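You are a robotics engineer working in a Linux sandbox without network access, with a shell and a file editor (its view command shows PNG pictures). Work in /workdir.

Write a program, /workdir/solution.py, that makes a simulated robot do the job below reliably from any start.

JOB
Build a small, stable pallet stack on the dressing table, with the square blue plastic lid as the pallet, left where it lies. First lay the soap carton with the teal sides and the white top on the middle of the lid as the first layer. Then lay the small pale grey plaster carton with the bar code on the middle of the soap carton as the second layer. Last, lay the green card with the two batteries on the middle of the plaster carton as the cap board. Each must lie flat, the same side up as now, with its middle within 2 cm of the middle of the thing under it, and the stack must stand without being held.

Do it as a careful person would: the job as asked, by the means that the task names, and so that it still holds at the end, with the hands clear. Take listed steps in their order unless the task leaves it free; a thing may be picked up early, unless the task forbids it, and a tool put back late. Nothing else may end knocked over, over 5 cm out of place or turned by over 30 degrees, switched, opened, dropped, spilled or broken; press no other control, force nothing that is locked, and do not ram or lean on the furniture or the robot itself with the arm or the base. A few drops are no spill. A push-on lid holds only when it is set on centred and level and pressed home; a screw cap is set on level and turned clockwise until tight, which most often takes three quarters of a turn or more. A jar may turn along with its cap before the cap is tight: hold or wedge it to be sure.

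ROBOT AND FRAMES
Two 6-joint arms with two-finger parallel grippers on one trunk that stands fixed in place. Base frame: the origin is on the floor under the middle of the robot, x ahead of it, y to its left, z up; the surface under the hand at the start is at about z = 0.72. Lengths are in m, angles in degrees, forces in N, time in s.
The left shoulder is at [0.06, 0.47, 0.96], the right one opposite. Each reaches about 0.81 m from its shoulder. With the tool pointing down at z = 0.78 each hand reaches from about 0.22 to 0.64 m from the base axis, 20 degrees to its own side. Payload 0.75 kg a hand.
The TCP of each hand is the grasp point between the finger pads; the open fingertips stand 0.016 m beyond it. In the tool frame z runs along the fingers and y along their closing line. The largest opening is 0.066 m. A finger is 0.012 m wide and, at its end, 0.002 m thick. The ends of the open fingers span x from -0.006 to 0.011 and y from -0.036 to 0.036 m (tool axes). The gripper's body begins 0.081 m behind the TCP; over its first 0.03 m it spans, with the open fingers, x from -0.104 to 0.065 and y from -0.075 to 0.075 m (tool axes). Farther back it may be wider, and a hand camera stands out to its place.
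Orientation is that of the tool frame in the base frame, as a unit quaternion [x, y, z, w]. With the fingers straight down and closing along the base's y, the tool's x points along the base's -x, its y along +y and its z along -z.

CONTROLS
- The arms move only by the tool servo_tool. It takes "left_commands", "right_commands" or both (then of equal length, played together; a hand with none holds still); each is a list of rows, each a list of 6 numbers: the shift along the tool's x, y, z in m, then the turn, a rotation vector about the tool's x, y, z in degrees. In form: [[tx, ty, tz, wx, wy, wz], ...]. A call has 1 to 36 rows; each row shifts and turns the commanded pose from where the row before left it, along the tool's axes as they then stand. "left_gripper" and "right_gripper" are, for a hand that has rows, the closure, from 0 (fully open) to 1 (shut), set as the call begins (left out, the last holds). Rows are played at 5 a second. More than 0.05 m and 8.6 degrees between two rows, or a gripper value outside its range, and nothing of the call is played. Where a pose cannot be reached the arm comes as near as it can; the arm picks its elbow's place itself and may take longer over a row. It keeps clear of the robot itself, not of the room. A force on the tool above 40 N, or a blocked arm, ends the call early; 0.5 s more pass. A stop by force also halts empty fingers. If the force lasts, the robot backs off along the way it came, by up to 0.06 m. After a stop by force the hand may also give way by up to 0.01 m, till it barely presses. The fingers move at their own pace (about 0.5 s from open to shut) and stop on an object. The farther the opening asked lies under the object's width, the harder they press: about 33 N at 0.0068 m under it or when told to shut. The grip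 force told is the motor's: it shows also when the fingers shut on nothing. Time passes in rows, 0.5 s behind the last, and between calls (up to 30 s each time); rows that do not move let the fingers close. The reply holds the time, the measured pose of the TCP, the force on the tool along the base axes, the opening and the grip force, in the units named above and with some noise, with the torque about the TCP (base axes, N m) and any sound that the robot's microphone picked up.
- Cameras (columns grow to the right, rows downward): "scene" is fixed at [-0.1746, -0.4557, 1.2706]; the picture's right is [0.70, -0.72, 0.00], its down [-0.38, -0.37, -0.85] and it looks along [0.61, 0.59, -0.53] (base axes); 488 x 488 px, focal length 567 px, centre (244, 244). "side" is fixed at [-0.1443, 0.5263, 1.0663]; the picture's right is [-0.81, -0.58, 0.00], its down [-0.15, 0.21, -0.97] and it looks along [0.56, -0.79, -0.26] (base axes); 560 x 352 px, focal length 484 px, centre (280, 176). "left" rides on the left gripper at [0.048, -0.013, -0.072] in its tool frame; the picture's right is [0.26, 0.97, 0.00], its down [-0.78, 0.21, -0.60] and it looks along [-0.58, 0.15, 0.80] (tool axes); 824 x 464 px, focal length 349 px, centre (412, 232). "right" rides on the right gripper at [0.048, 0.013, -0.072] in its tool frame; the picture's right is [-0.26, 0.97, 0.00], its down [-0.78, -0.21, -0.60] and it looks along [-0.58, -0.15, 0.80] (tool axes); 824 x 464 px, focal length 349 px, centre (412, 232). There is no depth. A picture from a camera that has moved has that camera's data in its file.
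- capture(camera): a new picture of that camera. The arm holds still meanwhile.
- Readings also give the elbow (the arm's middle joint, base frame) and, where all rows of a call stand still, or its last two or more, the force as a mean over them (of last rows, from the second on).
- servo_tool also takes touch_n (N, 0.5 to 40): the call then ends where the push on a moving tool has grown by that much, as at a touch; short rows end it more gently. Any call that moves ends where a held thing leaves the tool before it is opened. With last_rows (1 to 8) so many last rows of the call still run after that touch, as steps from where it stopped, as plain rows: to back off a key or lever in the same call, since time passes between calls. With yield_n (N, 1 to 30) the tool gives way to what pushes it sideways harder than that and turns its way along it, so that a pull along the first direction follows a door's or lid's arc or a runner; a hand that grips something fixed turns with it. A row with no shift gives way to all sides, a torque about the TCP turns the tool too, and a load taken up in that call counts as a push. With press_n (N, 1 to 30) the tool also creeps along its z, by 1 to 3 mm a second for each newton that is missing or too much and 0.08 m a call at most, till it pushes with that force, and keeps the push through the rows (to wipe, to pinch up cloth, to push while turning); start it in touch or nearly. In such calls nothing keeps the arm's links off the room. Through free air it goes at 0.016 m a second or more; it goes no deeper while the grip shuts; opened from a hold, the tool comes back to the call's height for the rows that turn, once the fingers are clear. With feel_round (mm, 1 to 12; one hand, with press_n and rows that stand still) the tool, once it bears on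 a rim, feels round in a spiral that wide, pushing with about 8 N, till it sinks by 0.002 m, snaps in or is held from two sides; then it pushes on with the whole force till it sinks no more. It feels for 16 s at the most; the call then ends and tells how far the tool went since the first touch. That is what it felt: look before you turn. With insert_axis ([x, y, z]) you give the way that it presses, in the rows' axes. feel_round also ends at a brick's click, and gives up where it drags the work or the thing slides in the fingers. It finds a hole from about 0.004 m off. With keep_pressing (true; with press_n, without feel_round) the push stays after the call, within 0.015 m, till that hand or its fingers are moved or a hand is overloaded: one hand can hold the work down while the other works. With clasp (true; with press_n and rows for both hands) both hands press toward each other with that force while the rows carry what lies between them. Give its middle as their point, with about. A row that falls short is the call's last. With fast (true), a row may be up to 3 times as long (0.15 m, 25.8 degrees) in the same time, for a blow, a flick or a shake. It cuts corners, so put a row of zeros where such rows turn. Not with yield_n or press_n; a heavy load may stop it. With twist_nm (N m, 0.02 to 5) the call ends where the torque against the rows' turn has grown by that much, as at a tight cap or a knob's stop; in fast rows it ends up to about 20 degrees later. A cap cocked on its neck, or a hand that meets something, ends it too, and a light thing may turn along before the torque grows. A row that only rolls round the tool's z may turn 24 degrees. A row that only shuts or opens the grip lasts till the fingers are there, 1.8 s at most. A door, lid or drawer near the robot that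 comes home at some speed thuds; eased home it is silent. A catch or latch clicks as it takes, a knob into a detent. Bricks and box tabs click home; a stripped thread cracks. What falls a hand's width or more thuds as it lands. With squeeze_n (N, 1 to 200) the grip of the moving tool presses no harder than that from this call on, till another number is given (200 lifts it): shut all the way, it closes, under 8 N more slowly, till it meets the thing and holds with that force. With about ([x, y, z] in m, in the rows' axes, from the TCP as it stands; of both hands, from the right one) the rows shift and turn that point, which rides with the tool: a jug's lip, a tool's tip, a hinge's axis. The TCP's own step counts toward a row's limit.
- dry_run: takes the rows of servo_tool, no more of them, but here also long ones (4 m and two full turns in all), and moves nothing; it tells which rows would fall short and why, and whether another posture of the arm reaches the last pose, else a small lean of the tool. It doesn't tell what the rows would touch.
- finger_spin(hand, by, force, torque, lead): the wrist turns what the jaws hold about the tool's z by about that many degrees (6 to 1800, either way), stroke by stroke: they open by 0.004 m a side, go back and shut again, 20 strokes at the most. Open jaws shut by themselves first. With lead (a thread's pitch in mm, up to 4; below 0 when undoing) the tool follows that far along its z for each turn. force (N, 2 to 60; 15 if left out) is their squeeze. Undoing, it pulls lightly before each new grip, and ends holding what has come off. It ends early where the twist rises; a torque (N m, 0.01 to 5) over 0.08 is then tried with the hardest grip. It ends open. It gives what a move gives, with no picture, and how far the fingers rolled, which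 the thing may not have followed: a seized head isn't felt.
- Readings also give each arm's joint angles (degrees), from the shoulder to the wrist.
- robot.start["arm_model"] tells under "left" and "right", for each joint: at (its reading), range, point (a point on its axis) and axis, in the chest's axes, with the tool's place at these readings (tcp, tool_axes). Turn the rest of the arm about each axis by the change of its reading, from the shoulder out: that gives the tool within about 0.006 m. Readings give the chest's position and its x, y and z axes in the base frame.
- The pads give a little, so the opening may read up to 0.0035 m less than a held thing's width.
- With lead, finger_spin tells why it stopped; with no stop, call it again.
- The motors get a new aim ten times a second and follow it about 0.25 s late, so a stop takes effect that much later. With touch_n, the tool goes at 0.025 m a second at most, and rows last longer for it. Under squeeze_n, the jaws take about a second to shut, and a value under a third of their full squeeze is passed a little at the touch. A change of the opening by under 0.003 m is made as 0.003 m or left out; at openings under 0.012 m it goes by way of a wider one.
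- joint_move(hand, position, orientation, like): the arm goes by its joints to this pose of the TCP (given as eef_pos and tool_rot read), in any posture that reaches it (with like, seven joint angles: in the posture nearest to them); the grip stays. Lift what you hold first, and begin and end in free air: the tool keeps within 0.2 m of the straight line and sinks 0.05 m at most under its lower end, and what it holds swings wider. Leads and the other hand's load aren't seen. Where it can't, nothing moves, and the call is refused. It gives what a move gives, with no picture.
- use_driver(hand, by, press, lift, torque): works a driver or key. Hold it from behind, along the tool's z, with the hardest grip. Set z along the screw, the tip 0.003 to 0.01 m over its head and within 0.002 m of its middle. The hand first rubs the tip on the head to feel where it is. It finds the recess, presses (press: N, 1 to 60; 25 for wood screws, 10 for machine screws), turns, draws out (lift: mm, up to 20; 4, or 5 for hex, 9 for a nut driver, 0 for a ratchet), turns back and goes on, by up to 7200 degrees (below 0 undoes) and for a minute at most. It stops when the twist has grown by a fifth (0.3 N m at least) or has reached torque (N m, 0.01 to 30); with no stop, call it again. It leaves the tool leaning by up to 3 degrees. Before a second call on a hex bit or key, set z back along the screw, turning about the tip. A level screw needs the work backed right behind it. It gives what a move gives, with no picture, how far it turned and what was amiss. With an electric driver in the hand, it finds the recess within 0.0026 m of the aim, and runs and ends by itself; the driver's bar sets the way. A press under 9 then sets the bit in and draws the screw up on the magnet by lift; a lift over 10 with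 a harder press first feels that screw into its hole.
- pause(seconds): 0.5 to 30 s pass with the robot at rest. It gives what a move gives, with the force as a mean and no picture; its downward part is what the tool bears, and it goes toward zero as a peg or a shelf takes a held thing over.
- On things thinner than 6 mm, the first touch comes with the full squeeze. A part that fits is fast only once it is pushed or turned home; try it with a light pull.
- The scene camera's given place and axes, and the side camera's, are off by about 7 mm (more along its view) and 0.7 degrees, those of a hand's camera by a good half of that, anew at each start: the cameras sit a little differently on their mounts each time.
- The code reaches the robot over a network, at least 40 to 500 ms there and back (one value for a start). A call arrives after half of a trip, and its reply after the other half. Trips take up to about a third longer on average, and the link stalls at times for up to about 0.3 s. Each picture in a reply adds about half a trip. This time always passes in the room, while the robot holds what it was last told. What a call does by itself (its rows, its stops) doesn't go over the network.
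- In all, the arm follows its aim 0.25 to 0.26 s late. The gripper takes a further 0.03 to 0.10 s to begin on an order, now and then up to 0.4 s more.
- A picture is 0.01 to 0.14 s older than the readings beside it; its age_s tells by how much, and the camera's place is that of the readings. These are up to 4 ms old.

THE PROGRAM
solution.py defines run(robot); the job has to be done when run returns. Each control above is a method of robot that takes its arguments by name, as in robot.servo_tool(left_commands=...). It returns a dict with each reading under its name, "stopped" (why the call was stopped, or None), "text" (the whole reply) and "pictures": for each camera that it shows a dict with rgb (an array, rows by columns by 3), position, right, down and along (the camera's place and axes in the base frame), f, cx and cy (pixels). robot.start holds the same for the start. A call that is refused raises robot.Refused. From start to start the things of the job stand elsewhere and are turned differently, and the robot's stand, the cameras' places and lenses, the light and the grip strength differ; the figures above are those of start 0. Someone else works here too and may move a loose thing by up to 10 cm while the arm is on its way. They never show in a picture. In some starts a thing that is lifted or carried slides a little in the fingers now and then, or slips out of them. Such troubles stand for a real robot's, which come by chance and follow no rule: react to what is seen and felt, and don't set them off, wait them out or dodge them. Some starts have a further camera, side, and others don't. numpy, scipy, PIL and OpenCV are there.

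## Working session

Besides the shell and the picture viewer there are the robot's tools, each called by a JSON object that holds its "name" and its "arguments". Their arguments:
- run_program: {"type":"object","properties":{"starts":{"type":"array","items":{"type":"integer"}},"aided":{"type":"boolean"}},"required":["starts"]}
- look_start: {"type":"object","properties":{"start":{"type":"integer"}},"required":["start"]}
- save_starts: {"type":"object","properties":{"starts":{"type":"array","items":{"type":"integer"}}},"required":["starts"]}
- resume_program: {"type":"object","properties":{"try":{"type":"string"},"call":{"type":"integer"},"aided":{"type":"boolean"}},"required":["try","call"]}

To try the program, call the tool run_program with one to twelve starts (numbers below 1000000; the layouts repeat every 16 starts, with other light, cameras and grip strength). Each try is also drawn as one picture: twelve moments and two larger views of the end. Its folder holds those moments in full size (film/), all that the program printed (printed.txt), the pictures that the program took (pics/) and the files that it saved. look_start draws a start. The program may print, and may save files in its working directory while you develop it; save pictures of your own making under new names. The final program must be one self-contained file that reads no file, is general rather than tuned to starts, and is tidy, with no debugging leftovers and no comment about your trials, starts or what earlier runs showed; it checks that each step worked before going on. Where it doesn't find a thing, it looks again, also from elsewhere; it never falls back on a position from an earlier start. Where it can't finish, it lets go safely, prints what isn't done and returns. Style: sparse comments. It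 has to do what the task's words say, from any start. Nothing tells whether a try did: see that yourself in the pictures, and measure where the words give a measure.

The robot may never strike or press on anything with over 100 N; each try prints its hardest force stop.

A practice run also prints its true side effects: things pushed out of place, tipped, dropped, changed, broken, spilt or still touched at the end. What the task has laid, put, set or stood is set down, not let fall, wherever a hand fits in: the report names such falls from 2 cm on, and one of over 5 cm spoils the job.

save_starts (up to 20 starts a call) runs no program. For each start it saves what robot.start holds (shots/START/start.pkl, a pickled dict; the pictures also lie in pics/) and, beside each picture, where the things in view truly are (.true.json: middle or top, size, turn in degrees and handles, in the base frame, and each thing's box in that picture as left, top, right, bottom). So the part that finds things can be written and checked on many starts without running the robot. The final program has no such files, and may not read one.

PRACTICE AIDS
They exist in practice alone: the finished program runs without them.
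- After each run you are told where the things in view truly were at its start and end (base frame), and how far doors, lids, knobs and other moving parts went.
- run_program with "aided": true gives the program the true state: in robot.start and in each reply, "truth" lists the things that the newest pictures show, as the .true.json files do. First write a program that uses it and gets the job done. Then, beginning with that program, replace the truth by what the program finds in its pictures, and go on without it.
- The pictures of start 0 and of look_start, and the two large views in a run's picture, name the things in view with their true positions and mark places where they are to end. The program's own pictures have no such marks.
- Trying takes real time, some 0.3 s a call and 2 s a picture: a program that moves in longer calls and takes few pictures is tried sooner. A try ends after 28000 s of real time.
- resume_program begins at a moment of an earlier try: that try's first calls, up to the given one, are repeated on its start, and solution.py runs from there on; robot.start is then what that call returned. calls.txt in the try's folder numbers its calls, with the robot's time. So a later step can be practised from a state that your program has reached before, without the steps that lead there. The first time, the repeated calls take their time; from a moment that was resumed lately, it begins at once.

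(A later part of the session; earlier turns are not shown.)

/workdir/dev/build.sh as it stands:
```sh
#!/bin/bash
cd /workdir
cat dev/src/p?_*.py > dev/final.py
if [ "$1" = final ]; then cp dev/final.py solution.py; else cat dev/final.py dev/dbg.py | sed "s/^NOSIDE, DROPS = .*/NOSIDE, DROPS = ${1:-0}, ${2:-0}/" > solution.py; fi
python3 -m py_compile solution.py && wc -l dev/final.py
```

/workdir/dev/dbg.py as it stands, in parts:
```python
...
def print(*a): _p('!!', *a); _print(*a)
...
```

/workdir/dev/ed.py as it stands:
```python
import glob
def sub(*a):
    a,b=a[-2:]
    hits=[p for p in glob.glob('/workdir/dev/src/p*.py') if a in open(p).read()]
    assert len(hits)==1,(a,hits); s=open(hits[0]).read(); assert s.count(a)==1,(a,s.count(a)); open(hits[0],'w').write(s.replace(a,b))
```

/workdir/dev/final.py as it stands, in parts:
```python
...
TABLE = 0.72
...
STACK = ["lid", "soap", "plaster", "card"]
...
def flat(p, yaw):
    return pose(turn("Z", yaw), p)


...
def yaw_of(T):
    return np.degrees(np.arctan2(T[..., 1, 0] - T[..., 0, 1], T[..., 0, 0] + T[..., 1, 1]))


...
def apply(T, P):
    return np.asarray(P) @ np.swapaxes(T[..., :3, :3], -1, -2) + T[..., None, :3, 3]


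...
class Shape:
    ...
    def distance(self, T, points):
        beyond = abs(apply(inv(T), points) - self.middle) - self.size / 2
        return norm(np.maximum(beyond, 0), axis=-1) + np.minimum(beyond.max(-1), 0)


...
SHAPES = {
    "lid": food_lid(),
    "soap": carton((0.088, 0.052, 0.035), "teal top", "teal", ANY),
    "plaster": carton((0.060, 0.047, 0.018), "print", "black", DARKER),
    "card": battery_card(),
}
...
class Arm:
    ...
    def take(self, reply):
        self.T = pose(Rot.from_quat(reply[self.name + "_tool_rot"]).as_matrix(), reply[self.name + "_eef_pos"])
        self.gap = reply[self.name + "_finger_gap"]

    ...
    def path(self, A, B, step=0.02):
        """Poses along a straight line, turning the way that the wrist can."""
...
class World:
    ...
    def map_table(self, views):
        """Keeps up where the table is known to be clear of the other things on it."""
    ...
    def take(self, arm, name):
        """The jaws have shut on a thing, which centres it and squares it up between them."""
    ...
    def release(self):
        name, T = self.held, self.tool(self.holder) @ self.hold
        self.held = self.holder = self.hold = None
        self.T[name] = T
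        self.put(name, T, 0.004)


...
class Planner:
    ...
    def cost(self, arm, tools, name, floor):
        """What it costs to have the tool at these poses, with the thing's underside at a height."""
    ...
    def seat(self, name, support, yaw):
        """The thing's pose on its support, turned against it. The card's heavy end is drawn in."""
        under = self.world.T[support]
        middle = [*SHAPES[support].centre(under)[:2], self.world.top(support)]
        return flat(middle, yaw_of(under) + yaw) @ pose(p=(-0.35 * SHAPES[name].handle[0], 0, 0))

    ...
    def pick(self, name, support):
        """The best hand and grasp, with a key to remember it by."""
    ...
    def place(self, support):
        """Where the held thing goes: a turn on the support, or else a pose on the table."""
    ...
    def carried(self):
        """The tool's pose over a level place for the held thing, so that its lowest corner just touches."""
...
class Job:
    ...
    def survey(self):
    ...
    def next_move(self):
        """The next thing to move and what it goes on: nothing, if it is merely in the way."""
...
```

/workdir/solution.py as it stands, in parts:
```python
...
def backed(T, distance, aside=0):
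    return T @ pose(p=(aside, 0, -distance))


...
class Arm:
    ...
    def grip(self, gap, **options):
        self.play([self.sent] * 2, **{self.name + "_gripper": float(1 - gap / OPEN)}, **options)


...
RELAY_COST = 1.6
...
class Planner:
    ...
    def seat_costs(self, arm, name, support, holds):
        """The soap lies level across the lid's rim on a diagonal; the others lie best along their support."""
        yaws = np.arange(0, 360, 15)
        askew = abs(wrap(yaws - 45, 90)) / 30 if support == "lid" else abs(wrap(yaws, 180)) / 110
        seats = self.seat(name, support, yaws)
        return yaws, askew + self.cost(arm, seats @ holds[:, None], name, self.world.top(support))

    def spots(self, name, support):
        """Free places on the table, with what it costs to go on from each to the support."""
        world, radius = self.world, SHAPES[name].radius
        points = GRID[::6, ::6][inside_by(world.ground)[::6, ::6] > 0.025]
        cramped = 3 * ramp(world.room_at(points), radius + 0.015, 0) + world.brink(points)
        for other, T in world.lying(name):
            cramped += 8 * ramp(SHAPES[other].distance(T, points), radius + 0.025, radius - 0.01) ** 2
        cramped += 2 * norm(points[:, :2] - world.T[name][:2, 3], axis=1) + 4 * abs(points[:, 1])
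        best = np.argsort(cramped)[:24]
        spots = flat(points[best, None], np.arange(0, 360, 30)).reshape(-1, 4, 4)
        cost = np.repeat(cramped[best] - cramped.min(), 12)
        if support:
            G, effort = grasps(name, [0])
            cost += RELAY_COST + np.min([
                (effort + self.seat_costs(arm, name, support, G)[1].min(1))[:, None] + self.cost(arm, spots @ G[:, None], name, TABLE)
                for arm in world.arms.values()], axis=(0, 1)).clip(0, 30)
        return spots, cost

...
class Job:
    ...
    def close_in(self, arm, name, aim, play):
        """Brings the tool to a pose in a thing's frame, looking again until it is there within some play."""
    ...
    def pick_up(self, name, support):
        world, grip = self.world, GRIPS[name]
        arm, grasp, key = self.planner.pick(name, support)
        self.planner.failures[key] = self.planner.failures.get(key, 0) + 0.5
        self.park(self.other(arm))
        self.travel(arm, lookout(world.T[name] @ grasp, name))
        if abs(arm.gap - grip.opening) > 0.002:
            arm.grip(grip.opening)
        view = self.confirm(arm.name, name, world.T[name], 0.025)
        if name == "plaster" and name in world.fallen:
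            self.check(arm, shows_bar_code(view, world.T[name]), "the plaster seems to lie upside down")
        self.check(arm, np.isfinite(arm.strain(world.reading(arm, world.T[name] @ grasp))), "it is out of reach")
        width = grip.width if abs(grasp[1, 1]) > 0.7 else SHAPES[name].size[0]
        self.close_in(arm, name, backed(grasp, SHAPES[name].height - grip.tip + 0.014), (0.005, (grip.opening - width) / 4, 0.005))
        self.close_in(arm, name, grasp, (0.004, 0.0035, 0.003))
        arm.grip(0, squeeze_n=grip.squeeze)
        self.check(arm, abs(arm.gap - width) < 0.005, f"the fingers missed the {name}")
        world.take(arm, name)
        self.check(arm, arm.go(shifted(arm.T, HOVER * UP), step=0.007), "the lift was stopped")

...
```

View /workdir/runs/020_start151/film.png

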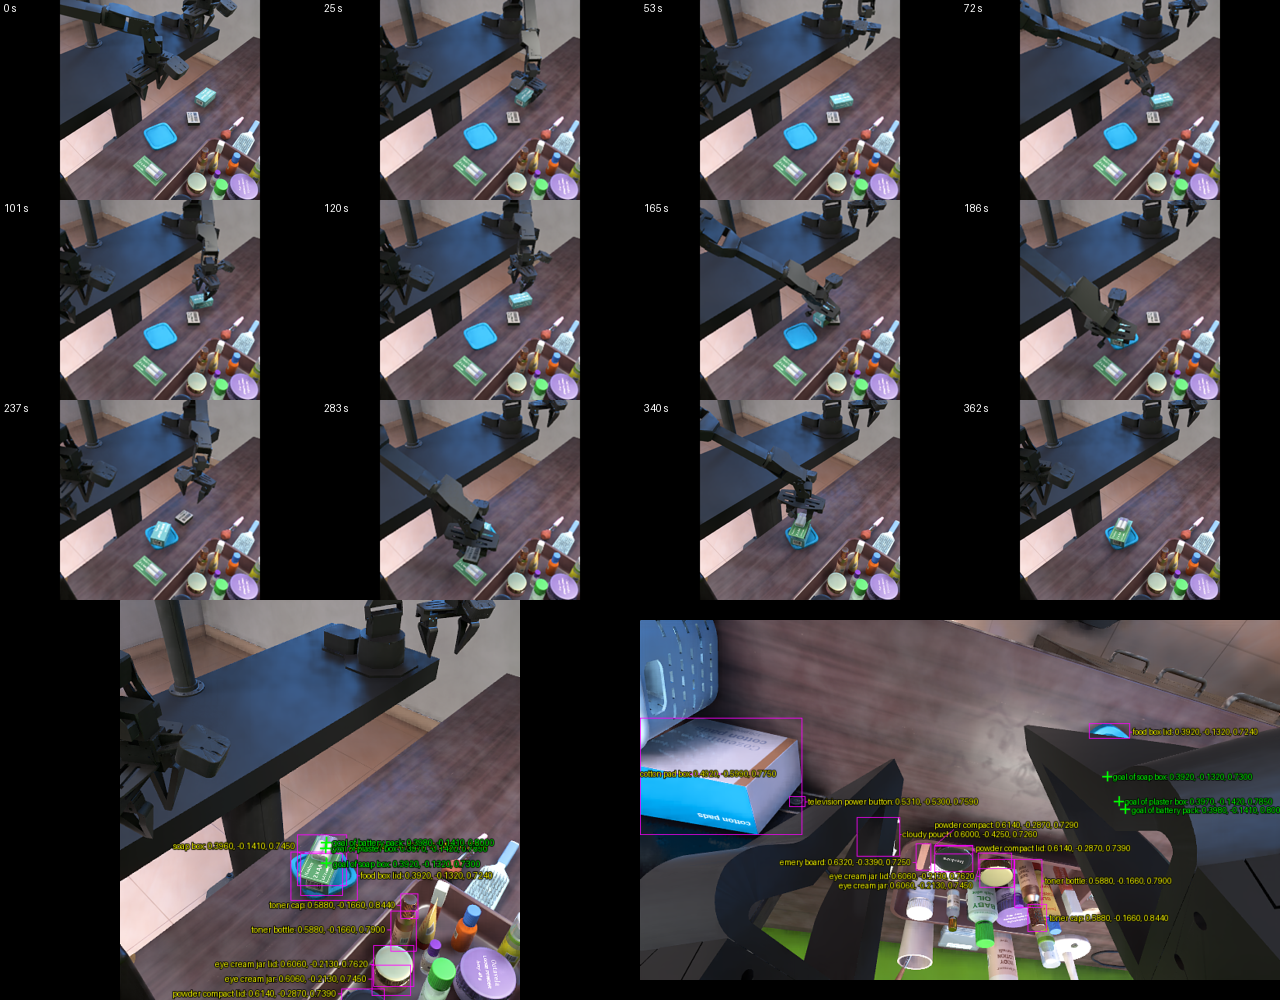

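```bash
cd /workdir; for f in dev/t1[0-7].py; do echo "== $f"; head -c 500 $f; echo; done; python3 - <<'E'
import pickle,json,glob,numpy as np
N=['food box lid','soap box','plaster box','battery pack']
for i in range(16):
    T={}
    for f in glob.glob(f'shots/{i}/pics/*.true.json'):
        for t in json.load(open(f))['things']: T[t['name']]=t
    o=np.array(T['toner cap']['centre'][:2])-[0.588,-0.166]
    print(i,o.round(2),[ (np.array(T[n]['centre'][:2])-o).round(3).tolist() for n in N])
E
```

```text
== dev/t10.py
import sys; sys.path.insert(0,'dev')
from replay import *
from multiprocessing import Pool
def go(r):
    try: return replay(r,False)
    except Exception as e:
        import traceback; traceback.print_exc(); return []
if __name__=='__main__':
    cv2.setNumThreads(1)
    O=sum(Pool(2).map(go,sorted(glob.glob('runs/00[45]_*'))),[])
    for k in STACK:
        for grp,f in(('fixed',lambda o:o[2] in('scene','side') and not o[8]),('hand',lambda o:o[2] in('left','right') and not o[8]),('held',lambd
== dev/t11.py
import sys; sys.path.insert(0,'dev')
import replay as rp
from replay import *
from mont import mont
from multiprocessing import Pool
def overlay(view,shape,f,text,crop=True):
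    light,gr,bg=np.moveaxis(view.colours,2,0); g=light+(gr-bg)/3
    im=np.dstack([g+bg,g,g-gr]).clip(0,255).astype(np.uint8); im[view.valid<.5]=im[view.valid<.5]*.7+(0,0,30)
    uv,_,_,facing=(a[0] for a in outline(view,shape,f.T[None])); _,shift,clear,w=edge_offsets(view,shape,f.T,3,max(1,shape.bevel/view.pixel_size(shape
== dev/t12.py
import sys; sys.path.insert(0,'dev')
from replay import *
def bare(w,view):
    view=view.without([apply(T,SHAPES[k].hull) for k,T in w.T.items()]); view.T=w.eye(view)
    smooth=cv2.GaussianBlur(view.colours,(0,0),1.2)
    light=smooth[...,0]+25
    feat=np.dstack([np.log(light),2*smooth[...,1]/light,2*smooth[...,2]/light])
    top=view.from_above(feat,0); seen=view.from_above(view.valid,0)>.99
    k=np.ones((3,3)); rough=norm(cv2.dilate(top,k)-cv2.erode(top,k),axis=2)
    hull=np.zeros(seen.sh
== dev/t13.py
import sys,pickle,time,glob,json
sys.path.insert(0,'dev')
from final import *
from data import NAMES
np.set_printoptions(precision=3,suppress=True,linewidth=200)
for i in map(int,sys.argv[1].split(',')):
    S=pickle.load(open(f'shots/{i}/start.pkl','rb')); W={}
    for f in glob.glob(f'shots/{i}/pics/*.true.json'):
        for t in json.load(open(f))['things']:
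            if t['name'] in NAMES: W[NAMES[t['name']]]=t
    if len(sys.argv)>2: S['pictures'].pop('side')
    class R: start=S
    j=J
== dev/t14.py
import sys,glob,os
sys.path.insert(0,'dev')
from joint import *
runs=[os.path.basename(os.path.dirname(p)) for p in sorted(glob.glob('runs/00[67]*/log.pkl')) if 'start5' not in p]
D=[]
for n,run in enumerate(runs):
    S=series(run)
    for e in S:
        if e['bad']: break
        c=e['c']; 
        for j in range(6):
            d=np.diff(c[:,j]); k=np.nonzero(abs(d)>0.02)[0]
            way=np.sign(d[k[-1]]) if len(k) else 0
            # travel in last direction
            tr=0
           
== dev/t15.py
import sys,pickle,re,collections
sys.path.insert(0,'dev')
from final import *
np.set_printoptions(precision=3,suppress=True,linewidth=200)
class R: pass
r=R(); r.start=pickle.load(open('shots/5/start.pkl','rb')); A={h:Arm(r,h) for h in('left','right')}
O=pickle.load(open('runs/008_start5/probe.pkl','rb'))
why=collections.Counter(); hits=[]; free=[]
for h,P,n,t in O:
    m=re.search(r'\(row (\d+): ([^;]*);',t)
    if not m: why['ok']+=1; free+= [(h,T) for T in P[n-1:]]; continue
    k=int(m[1]); 
== dev/t16.py
import sys,pickle
sys.path.insert(0,'dev')
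from final import *
np.set_printoptions(precision=3,suppress=True,linewidth=200)
hits,free=pickle.load(open('dev/body.pkl','rb'))
H=np.array([T for _,T,_ in hits]); F=np.array([T for _,T in free])
print(len(H),len(F),'max z',np.sort(H[:,2,3])[-12:], 'y range',H[:,1,3].min(),H[:,1,3].max())
pts=np.vstack(hand_parts(OPEN))
def d(T,x0,z0,P=pts):
    p=apply(T,P); return np.hypot(np.maximum(p[...,0]-x0,0),np.maximum(p[...,2]-z0,0)).min(-1)
res=[]
for x0 in 
== dev/t17.py
import sys,pickle,glob
sys.path.insert(0,'dev')
from final import *
np.set_printoptions(precision=1,suppress=True,linewidth=200)
class R: pass
for run,call,name in (('010_start107',13,'soap'),('010_start107',16,'soap'),('010_start104',57,'soap'),('010_start109',67,'plaster'),('009_start13',66,'plaster'),('010_start105',90,'plaster')):
    L=pickle.load(open(f'runs/{run}/log.pkl','rb'))
    r=R(); r.start=L[0][1]; A={h:Arm(r,h) for h in('left','right')}; w=World(r,A)
    for h in A: w.view(h,r.st
0 [0. 0.] [[0.444, -0.152], [0.361, 0.122], [0.5, -0.03], [0.321, -0.213]]
1 [0.05 0.  ] [[0.337, -0.037], [0.359, 0.123], [0.487, 0.081], [0.361, -0.294]]
2 [ 0.   -0.05] [[0.327, -0.117], [0.433, 0.16], [0.433, 0.031], [0.484, -0.265]]
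3 [0. 0.] [[0.415, -0.173], [0.308, 0.164], [0.463, 0.052], [0.347, -0.344]]
4 [0.   0.05] [[0.376, -0.113], [0.327, 0.197], [0.464, 0.002], [0.446, -0.208]]
5 [ 0.   -0.05] [[0.333, -0.076], [0.302, 0.167], [0.441, 0.097], [0.381, -0.221]]
6 [0. 0.] [[0.396, -0.133], [0.425, 0.165], [0.505, 0.06], [0.374, -0.272]]
7 [0. 0.] [[0.389, -0.137], [0.398, 0.148], [0.43, 0.014], [0.458, -0.263]]
8 [0. 0.] [[0.458, -0.132], [0.407, 0.146], [0.47, 0.028], [0.388, -0.335]]
9 [0.05 0.05] [[0.364, -0.149], [0.335, 0.129], [0.438, 0.018], [0.358, -0.302]]
10 [0.05 0.  ] [[0.328, -0.05], [0.343, 0.167], [0.497, 0.131], [0.444, -0.205]]
11 [0. 0.] [[0.367, -0.076], [0.392, 0.078], [0.472, 0.07], [0.423, -0.347]]
12 [0.   0.05] [[0.351, -0.045], [0.39, 0.115], [0.479, 0.115], [0.438, -0.258]]
13 [-0.05 -0.05] [[0.419, -0.127], [0.371, 0.186], [0.494, 0.003], [0.38, -0.355]]
14 [0. 0.] [[0.41, -0.027], [0.427, 0.21], [0.438, 0.094], [0.375, -0.377]]
15 [0. 0.] [[0.343, -0.088], [0.322, 0.045], [0.44, 0.108], [0.383, -0.39]]
```

```bash
cd /workdir; cat > dev/plansim.py <<'E'
import sys,pickle,glob,json,copy
sys.path.insert(0,'dev')
from final import *
from multiprocessing import Pool
np.set_printoptions(precision=3,suppress=True,linewidth=200)
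RNG={'lid':((0.31,0.48),(-0.2,-0.01)),'soap':((0.29,0.45),(0.03,0.23)),'plaster':((0.41,0.52),(-0.05,0.15)),'card':((0.3,0.5),(-0.41,-0.19))}
def go(i):
    S=pickle.load(open(f'shots/{i}/start.pkl','rb')); T={}
    for f in glob.glob(f'shots/{i}/pics/*.true.json'):
        for t in json.load(open(f))['things']: T[t['name']]=t
    o=np.array(T['toner cap']['centre'][:2])-[0.588,-0.166]
    class R: start=S
    j=Job(R); w=j.world; j.survey(); w.x[:]=0
    free0=w.free.copy(); out=[]; rng=np.random.default_rng(i+int(sys.argv[2]))
    for n in range(int(sys.argv[1])):
        while True:
            L={k:flat([rng.uniform(*a)+o[0],rng.uniform(*b)+o[1],TABLE],{'soap':-90,'card':0}.get(k,rng.uniform(0,360)) if n%2 else rng.uniform(0,360)) for k,(a,b) in RNG.items()}
            if all(SHAPES[a].distance(L[a],apply(L[b],SHAPES[b].points)).min()>0.025 for a in L for b in L if a!=b): break
        w.T=dict(L); w.held=w.holder=w.hold=None; w.ground=None; w.map_table([]); w.free|=free0; w.map_table([]); j.planner.failures={}; j.laid=dict.fromkeys(STACK,0)
        log=[]; res='ok'
        try:
            while j.next_move():
                if len(log)>9: res='loop'; break
                name,sup=j.next_move(); arm,G,key=j.planner.pick(name,sup); j.planner.failures[key]=j.planner.failures.get(key,0)+.5
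                c=j.planner.cost(arm,(w.T[name]@G)[None],name,w.T[name][2,3])[0]
                arm.T=w.T[name]@G; w.take(arm,name)
                yaw,spot=j.planner.place(sup); P=j.planner.seat(name,sup,yaw) if spot is None else spot
                c2=j.planner.cost(arm,(P@j.planner.carried())[None],name,P[2,3])[0]
                arm.T=P@j.planner.carried(); w.release(); log.append((name,arm.name[0],round(c,1),round(c2,1),'S' if spot is None else 'T'))
        except GiveUp as e: res=str(e)
        out.append((i,n,res,log,L))
    return out
if __name__=='__main__':
    cv2.setNumThreads(1)
    O=sum(Pool(2).map(go,range(16)),[]); pickle.dump(O,open('dev/plansim.pkl','wb'))
    print(len(O),Counter(o[2] for o in O),Counter(len(o[3]) for o in O))
    for o in O:
        if o[2]!='ok' or len(o[3])>5 or max(max(l[2],l[3]) for l in o[3])>4:
            print(o[:3],[(a,b,float(c),float(d),e) for a,b,c,d,e in o[3]],{k:(*T[:2,3].round(2).tolist(),round(float(yaw_of(T)))) for k,T in o[4].items()})
E
export OMP_NUM_THREADS=1 OPENBLAS_NUM_THREADS=1; time python3 dev/plansim.py 12 0
```

```text
192 Counter({'ok': 192}) Counter({4: 76, 3: 74, 5: 42})
(0, 4, 'ok') [('soap', 'r', 0.1, 0.1, 'S'), ('plaster', 'r', 4.3, 0.0, 'S'), ('card', 'r', 0.5, 0.0, 'S')] {'lid': (0.37, -0.12, -12), 'soap': (0.38, 0.08, 87), 'plaster': (0.51, -0.0, 45), 'card': (0.36, -0.28, -161)}
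real	7m11.963s
user	13m28.226s
sys	0m15.186s
```

```bash
cd /workdir; cat > dev/offs.py <<'E'
import pickle,glob,sys,numpy as np
np.set_printoptions(precision=1,suppress=True,linewidth=200)
R=[]
for d in sorted(sum((glob.glob(f'runs/{p}*/log.pkl') for p in sys.argv[1:]),[])):
    L=pickle.load(open(d,'rb')); S=[e for e in L if e[0]=='state']
    if not S: continue
    tr=S[-1][7]; W=S[-1][6]
    if len(tr)<4 or tr['card']['centre'][2]<0.785: continue
    c={k:np.array(t['centre']) for k,t in tr.items()}
    ax=W['card'][:2,0]; d3=(c['card']-c['plaster'])[:2]*1e3
    est=(W['card'][:3,3]+W['card'][:3,2]*.008-W['plaster'][:3,3]-W['plaster'][:3,2]*.009)[:2]*1e3
    r=[np.linalg.norm((c['soap']-c['lid'])[:2])*1e3,np.linalg.norm((c['plaster']-c['soap'])[:2])*1e3,np.linalg.norm(d3),d3@ax,d3@[-ax[1],ax[0]],np.linalg.norm(est-d3)]
    R.append(r)
R=np.array(R); print(len(R)); print('soap plaster card along across esterr'); print(R.mean(0),R.std(0),R.min(0),R.max(0),sep='\n')
E
python3 dev/offs.py 009 010 014 019 020; python3 -c "import pyflakes" ; python3 -c "import pycodestyle"; awk '{ if (length($0)>130) n++ } END {print n}' dev/final.py
```

```text
44
soap plaster card along across esterr
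[ 4.   2.9  7.  -6.5  0.   1.1]
[2.3 1.4 2.1 2.2 2.5 0.6]
[  0.    1.    3.2 -12.6  -4.4   0.1]
[ 9.8  6.3 13.  -2.8  7.   2.7]
3Traceback (most recent call last):
  File "<string>", line 1, in <module>
    import pyflakes
ModuleNotFoundError: No module named 'pyflakes'
Traceback (most recent call last):
  File "<string>", line 1, in <module>
    import pycodestyle
ModuleNotFoundError: No module named 'pycodestyle'
```

```bash
cd /workdir; python3 - <<'E'
import ast,re,collections
src=open('dev/final.py').read(); t=ast.parse(src)
defs=set()
for n in ast.walk(t):
    if isinstance(n,(ast.FunctionDef,ast.ClassDef)): defs.add(n.name)
    if isinstance(n,ast.Name) and isinstance(n.ctx,ast.Store): defs.add(n.id)
    if isinstance(n,ast.Attribute) and isinstance(n.ctx,ast.Store): defs.add(n.attr)
    if isinstance(n,ast.alias): defs.add(n.asname or n.name)
print([d for d in defs if len(re.findall(r'\b'+d+r'\b',src))<2])
for f in ast.walk(t):
    if isinstance(f,ast.FunctionDef):
        st={n.id for n in ast.walk(f) if isinstance(n,ast.Name) and isinstance(n.ctx,ast.Store)}|{a.arg for a in f.args.args}
        ld={n.id for n in ast.walk(f) if isinstance(n,ast.Name) and isinstance(n.ctx,ast.Load)}
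        if st-ld-{'_','self'}: print(f.name,st-ld-{'_','self'})
E
cat dev/over.py | head -30; awk 'length($0)>128 {print FILENAME": "FNR": "$0}' dev/src/*.py
```

```text
[]
import sys,pickle,glob
sys.path.insert(0,'dev')
from final import *
tiles=[];cache={}
for a in sys.argv[1:]:
    run,call=a.split(':'); call=int(call)
    if run not in cache: cache={run:pickle.load(open(glob.glob(f'runs/*{run}/log.pkl')[-1] if '_' not in run else f'runs/{run}/log.pkl','rb'))}
    L=cache[run]
    st=[e for e in L if e[0]=='state' and e[1]==call][-1]
    cam=st[2]
    pic=[e for e in L if e[0] in('servo','capture')][call-1][2]['pictures'][cam]
    im=np.ascontiguousarray(pic['rgb'][...,::-1]).copy(); v=View(cam,pic); v.T=np.eye(4)
    for k,T in st[4].items():
        uv,n,w,f=(x[0] for x in outline(v,SHAPES[k],T[None]))
        col={True:(0,255,0),False:(0,0,255),None:(0,255,255)}[st[5].get(k)]
        for p in uv[f]:
            if abs(p).max()<3000: cv2.circle(im,tuple(np.int32(p*16)),24,col,-1,cv2.LINE_AA,4)
    if im.shape[1]==824: im=im[:,112:712] if len(sys.argv)>3 else im
    s=400/im.shape[0] if len(sys.argv)>3 else 1
    im=cv2.resize(im,None,fx=s,fy=s,interpolation=cv2.INTER_AREA); cv2.putText(im,a,(5,20),0,0.6,(255,0,255),2); tiles.append(im)
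W=max(t.shape[1] for t in tiles);H=max(t.shape[0] for t in tiles); c=3 if len(tiles)>4 else 2 if len(tiles)>1 else 1
tiles=[np.pad(t,((0,H-t.shape[0]),(0,W-t.shape[1]),(0,0))) for t in tiles]; tiles+=[tiles[0]*0]*(-len(tiles)%c)
cv2.imwrite('dev/o.png',np.vstack([np.hstack(tiles[i:i+c]) for i in range(0,len(tiles),c)]))
dev/src/p2_vision.py: 322:     return max((f for f in fits if f.shown > 0.55 and f.quality > least), key=lambda f: f.quality * f.shown ** 0.2, default=None)
dev/src/p4_world.py: 180:         doubts = [np.diag([slide, slide / 2, slide, *np.radians([1500 * slide, 1000 * slide, 1])]) ** 2 for slide in (0.0008, 0.002)]
dev/src/p5_plan.py: 78:                 (effort + self.seat_costs(arm, name, support, G)[1].min(1))[:, None] + self.cost(arm, spots @ G[:, None], name, TABLE)
dev/src/p5_plan.py: 98:             cost = effort + self.cost(arm, world.T[name] @ G, name, world.T[name][2, 3]) + np.repeat(onward, len(G) // len(holds))
dev/src/p6_job.py: 140:         self.close_in(arm, name, backed(grasp, SHAPES[name].height - grip.tip + 0.014), (0.005, (grip.opening - width) / 4, 0.005))
```

```bash
cd /workdir; python3 dev/over.py 014_start135:40 014_start135:75 011_start113:11 011_start119:40; grep -E '^ (40|75) [a-z]' runs/014_start135/notes.txt; grep -E '^ 11 [a-z]' runs/011_start113/notes.txt;  grep -E '^ 40 [a-z]' runs/011_start119/notes.txt
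```

```text
 40 put_13         ri |+1.02/0.3 |H+0.88/0.7  -1 -0 -1 |-   1 -1 -1 |-  -2 -1 -0 hold [ 5.7 -0.4  9.6] -27
 75 put_24         le |+0.79/0.4 |+0.77/0.6  -1  1  0 |H+0.92/0.8  -1  2 -0 |-0.72/0.3  -2  1 -1 hold [ 2.8  0.1 11.7] -8
 11 pick12.clos5   le |+0.97/0.8 |+1.01/0.8   1 -0 -0 |-   1 -1 -1 |-0.44/0.9  -3  0 -1
 40 put_13         ri |+1.05/0.2 |H+0.91/0.7  -3  2 -2 |-   1 -2 -1 |-  -1 -1 -1 hold [10.  -0.3 15.9] -23
```

View /workdir/dev/o.png

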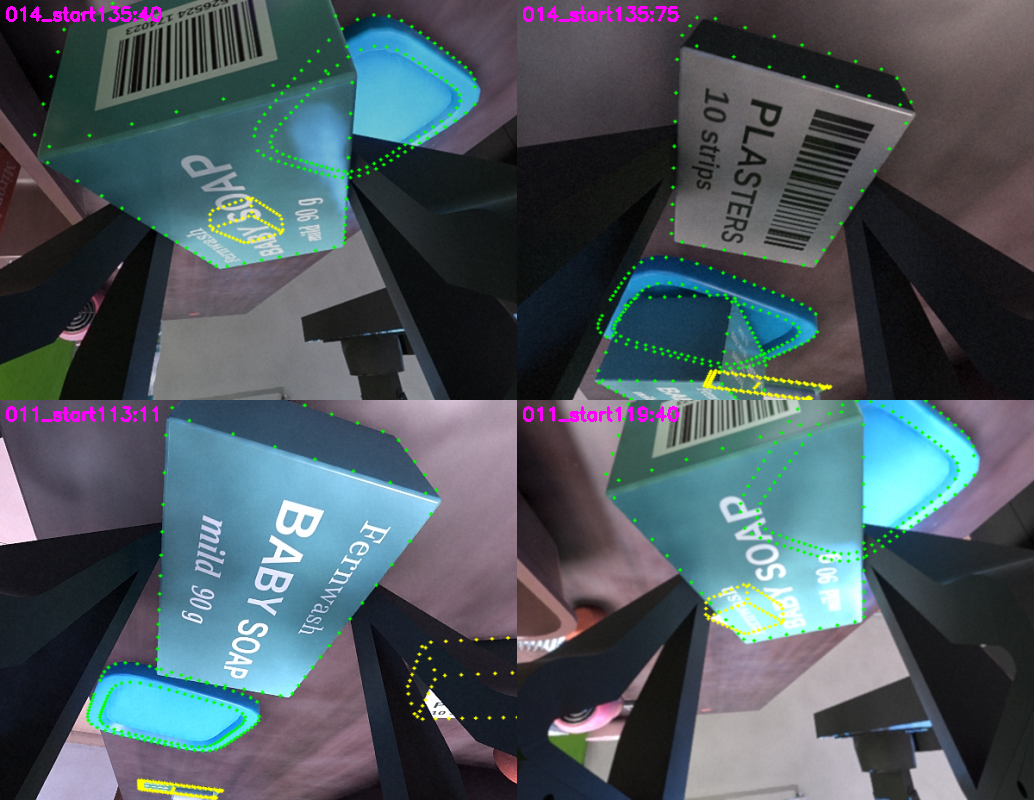

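```bash
cd /workdir; python3 - <<'E'
import sys; sys.path.insert(0,'dev')
from ed import sub
sub('''    return max((f for f in fits if f.shown > 0.55 and f.quality > least), key=lambda f: f.quality * f.shown ** 0.2, default=None)
''','''    good = [f for f in fits if f.shown > 0.55 and f.quality > least]
    return max(good, key=lambda f: f.quality * f.shown ** 0.2, default=None)
''')
sub('''        doubts = [np.diag([slide, slide / 2, slide, *np.radians([1500 * slide, 1000 * slide, 1])]) ** 2 for slide in (0.0008, 0.002)]
''','''        doubts = [np.diag([slide, slide / 2, slide, *np.radians([1500 * slide, 1000 * slide, 1])]) ** 2
                  for slide in (0.0008, 0.002)]
''')
sub('''            cost += RELAY_COST + np.min([
                (effort + self.seat_costs(arm, name, support, G)[1].min(1))[:, None] + self.cost(arm, spots @ G[:, None], name, TABLE)
                for arm in world.arms.values()], axis=(0, 1)).clip(0, 30)
''','''            onward = [(effort + self.seat_costs(arm, name, support, G)[1].min(1))[:, None]
                      + self.cost(arm, spots @ G[:, None], name, TABLE) for arm in world.arms.values()]
            cost += RELAY_COST + np.min(onward, axis=(0, 1)).clip(0, 30)
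''')
sub('''            cost = effort + self.cost(arm, world.T[name] @ G, name, world.T[name][2, 3]) + np.repeat(onward, len(G) // len(holds))
''','''            cost = effort + self.cost(arm, world.T[name] @ G, name, world.T[name][2, 3])
            cost += np.repeat(onward, len(G) // len(holds))
''')
sub('''        self.close_in(arm, name, backed(grasp, SHAPES[name].height - grip.tip + 0.014), (0.005, (grip.opening - width) / 4, 0.005))
''','''        just_above = backed(grasp, SHAPES[name].height - grip.tip + 0.014)
        self.close_in(arm, name, just_above, (0.005, (grip.opening - width) / 4, 0.005))
''')
sub('''"it is out of reach")''','''"the grasp is out of reach")''')
E
dev/build.sh final; export OMP_NUM_THREADS=1 OPENBLAS_NUM_THREADS=1; python3 dev/plansim.py 1 100; grep -nE 'open\(|pickle|truth|import ' solution.py; tail -12 solution.py
```

```text
1340 dev/final.py
16 Counter({'ok': 16}) Counter({5: 7, 4: 5, 3: 4})
2:import contextlib
3:import copy
4:import itertools
5:from collections import Counter, namedtuple
7:import cv2
8:import numpy as np
9:from numpy.linalg import inv, norm
10:from scipy.linalg import block_diag
11:from scipy.spatial.transform import Rotation as Rot
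            self.park(*self.arms.values())


def run(robot):
    job = Job(robot)
    try:
        job.build()
        print("Done: the soap, the plaster and the card are stacked on the lid.")
    except (GiveUp, robot.Refused) as reason:
        job.stand_down()
        undone = [name for name in STACK[1:] if not job.in_place(name)]
        print(f"Not done, because {reason}. Not known to be in place: {', '.join(undone) or 'nothing'}.")
```

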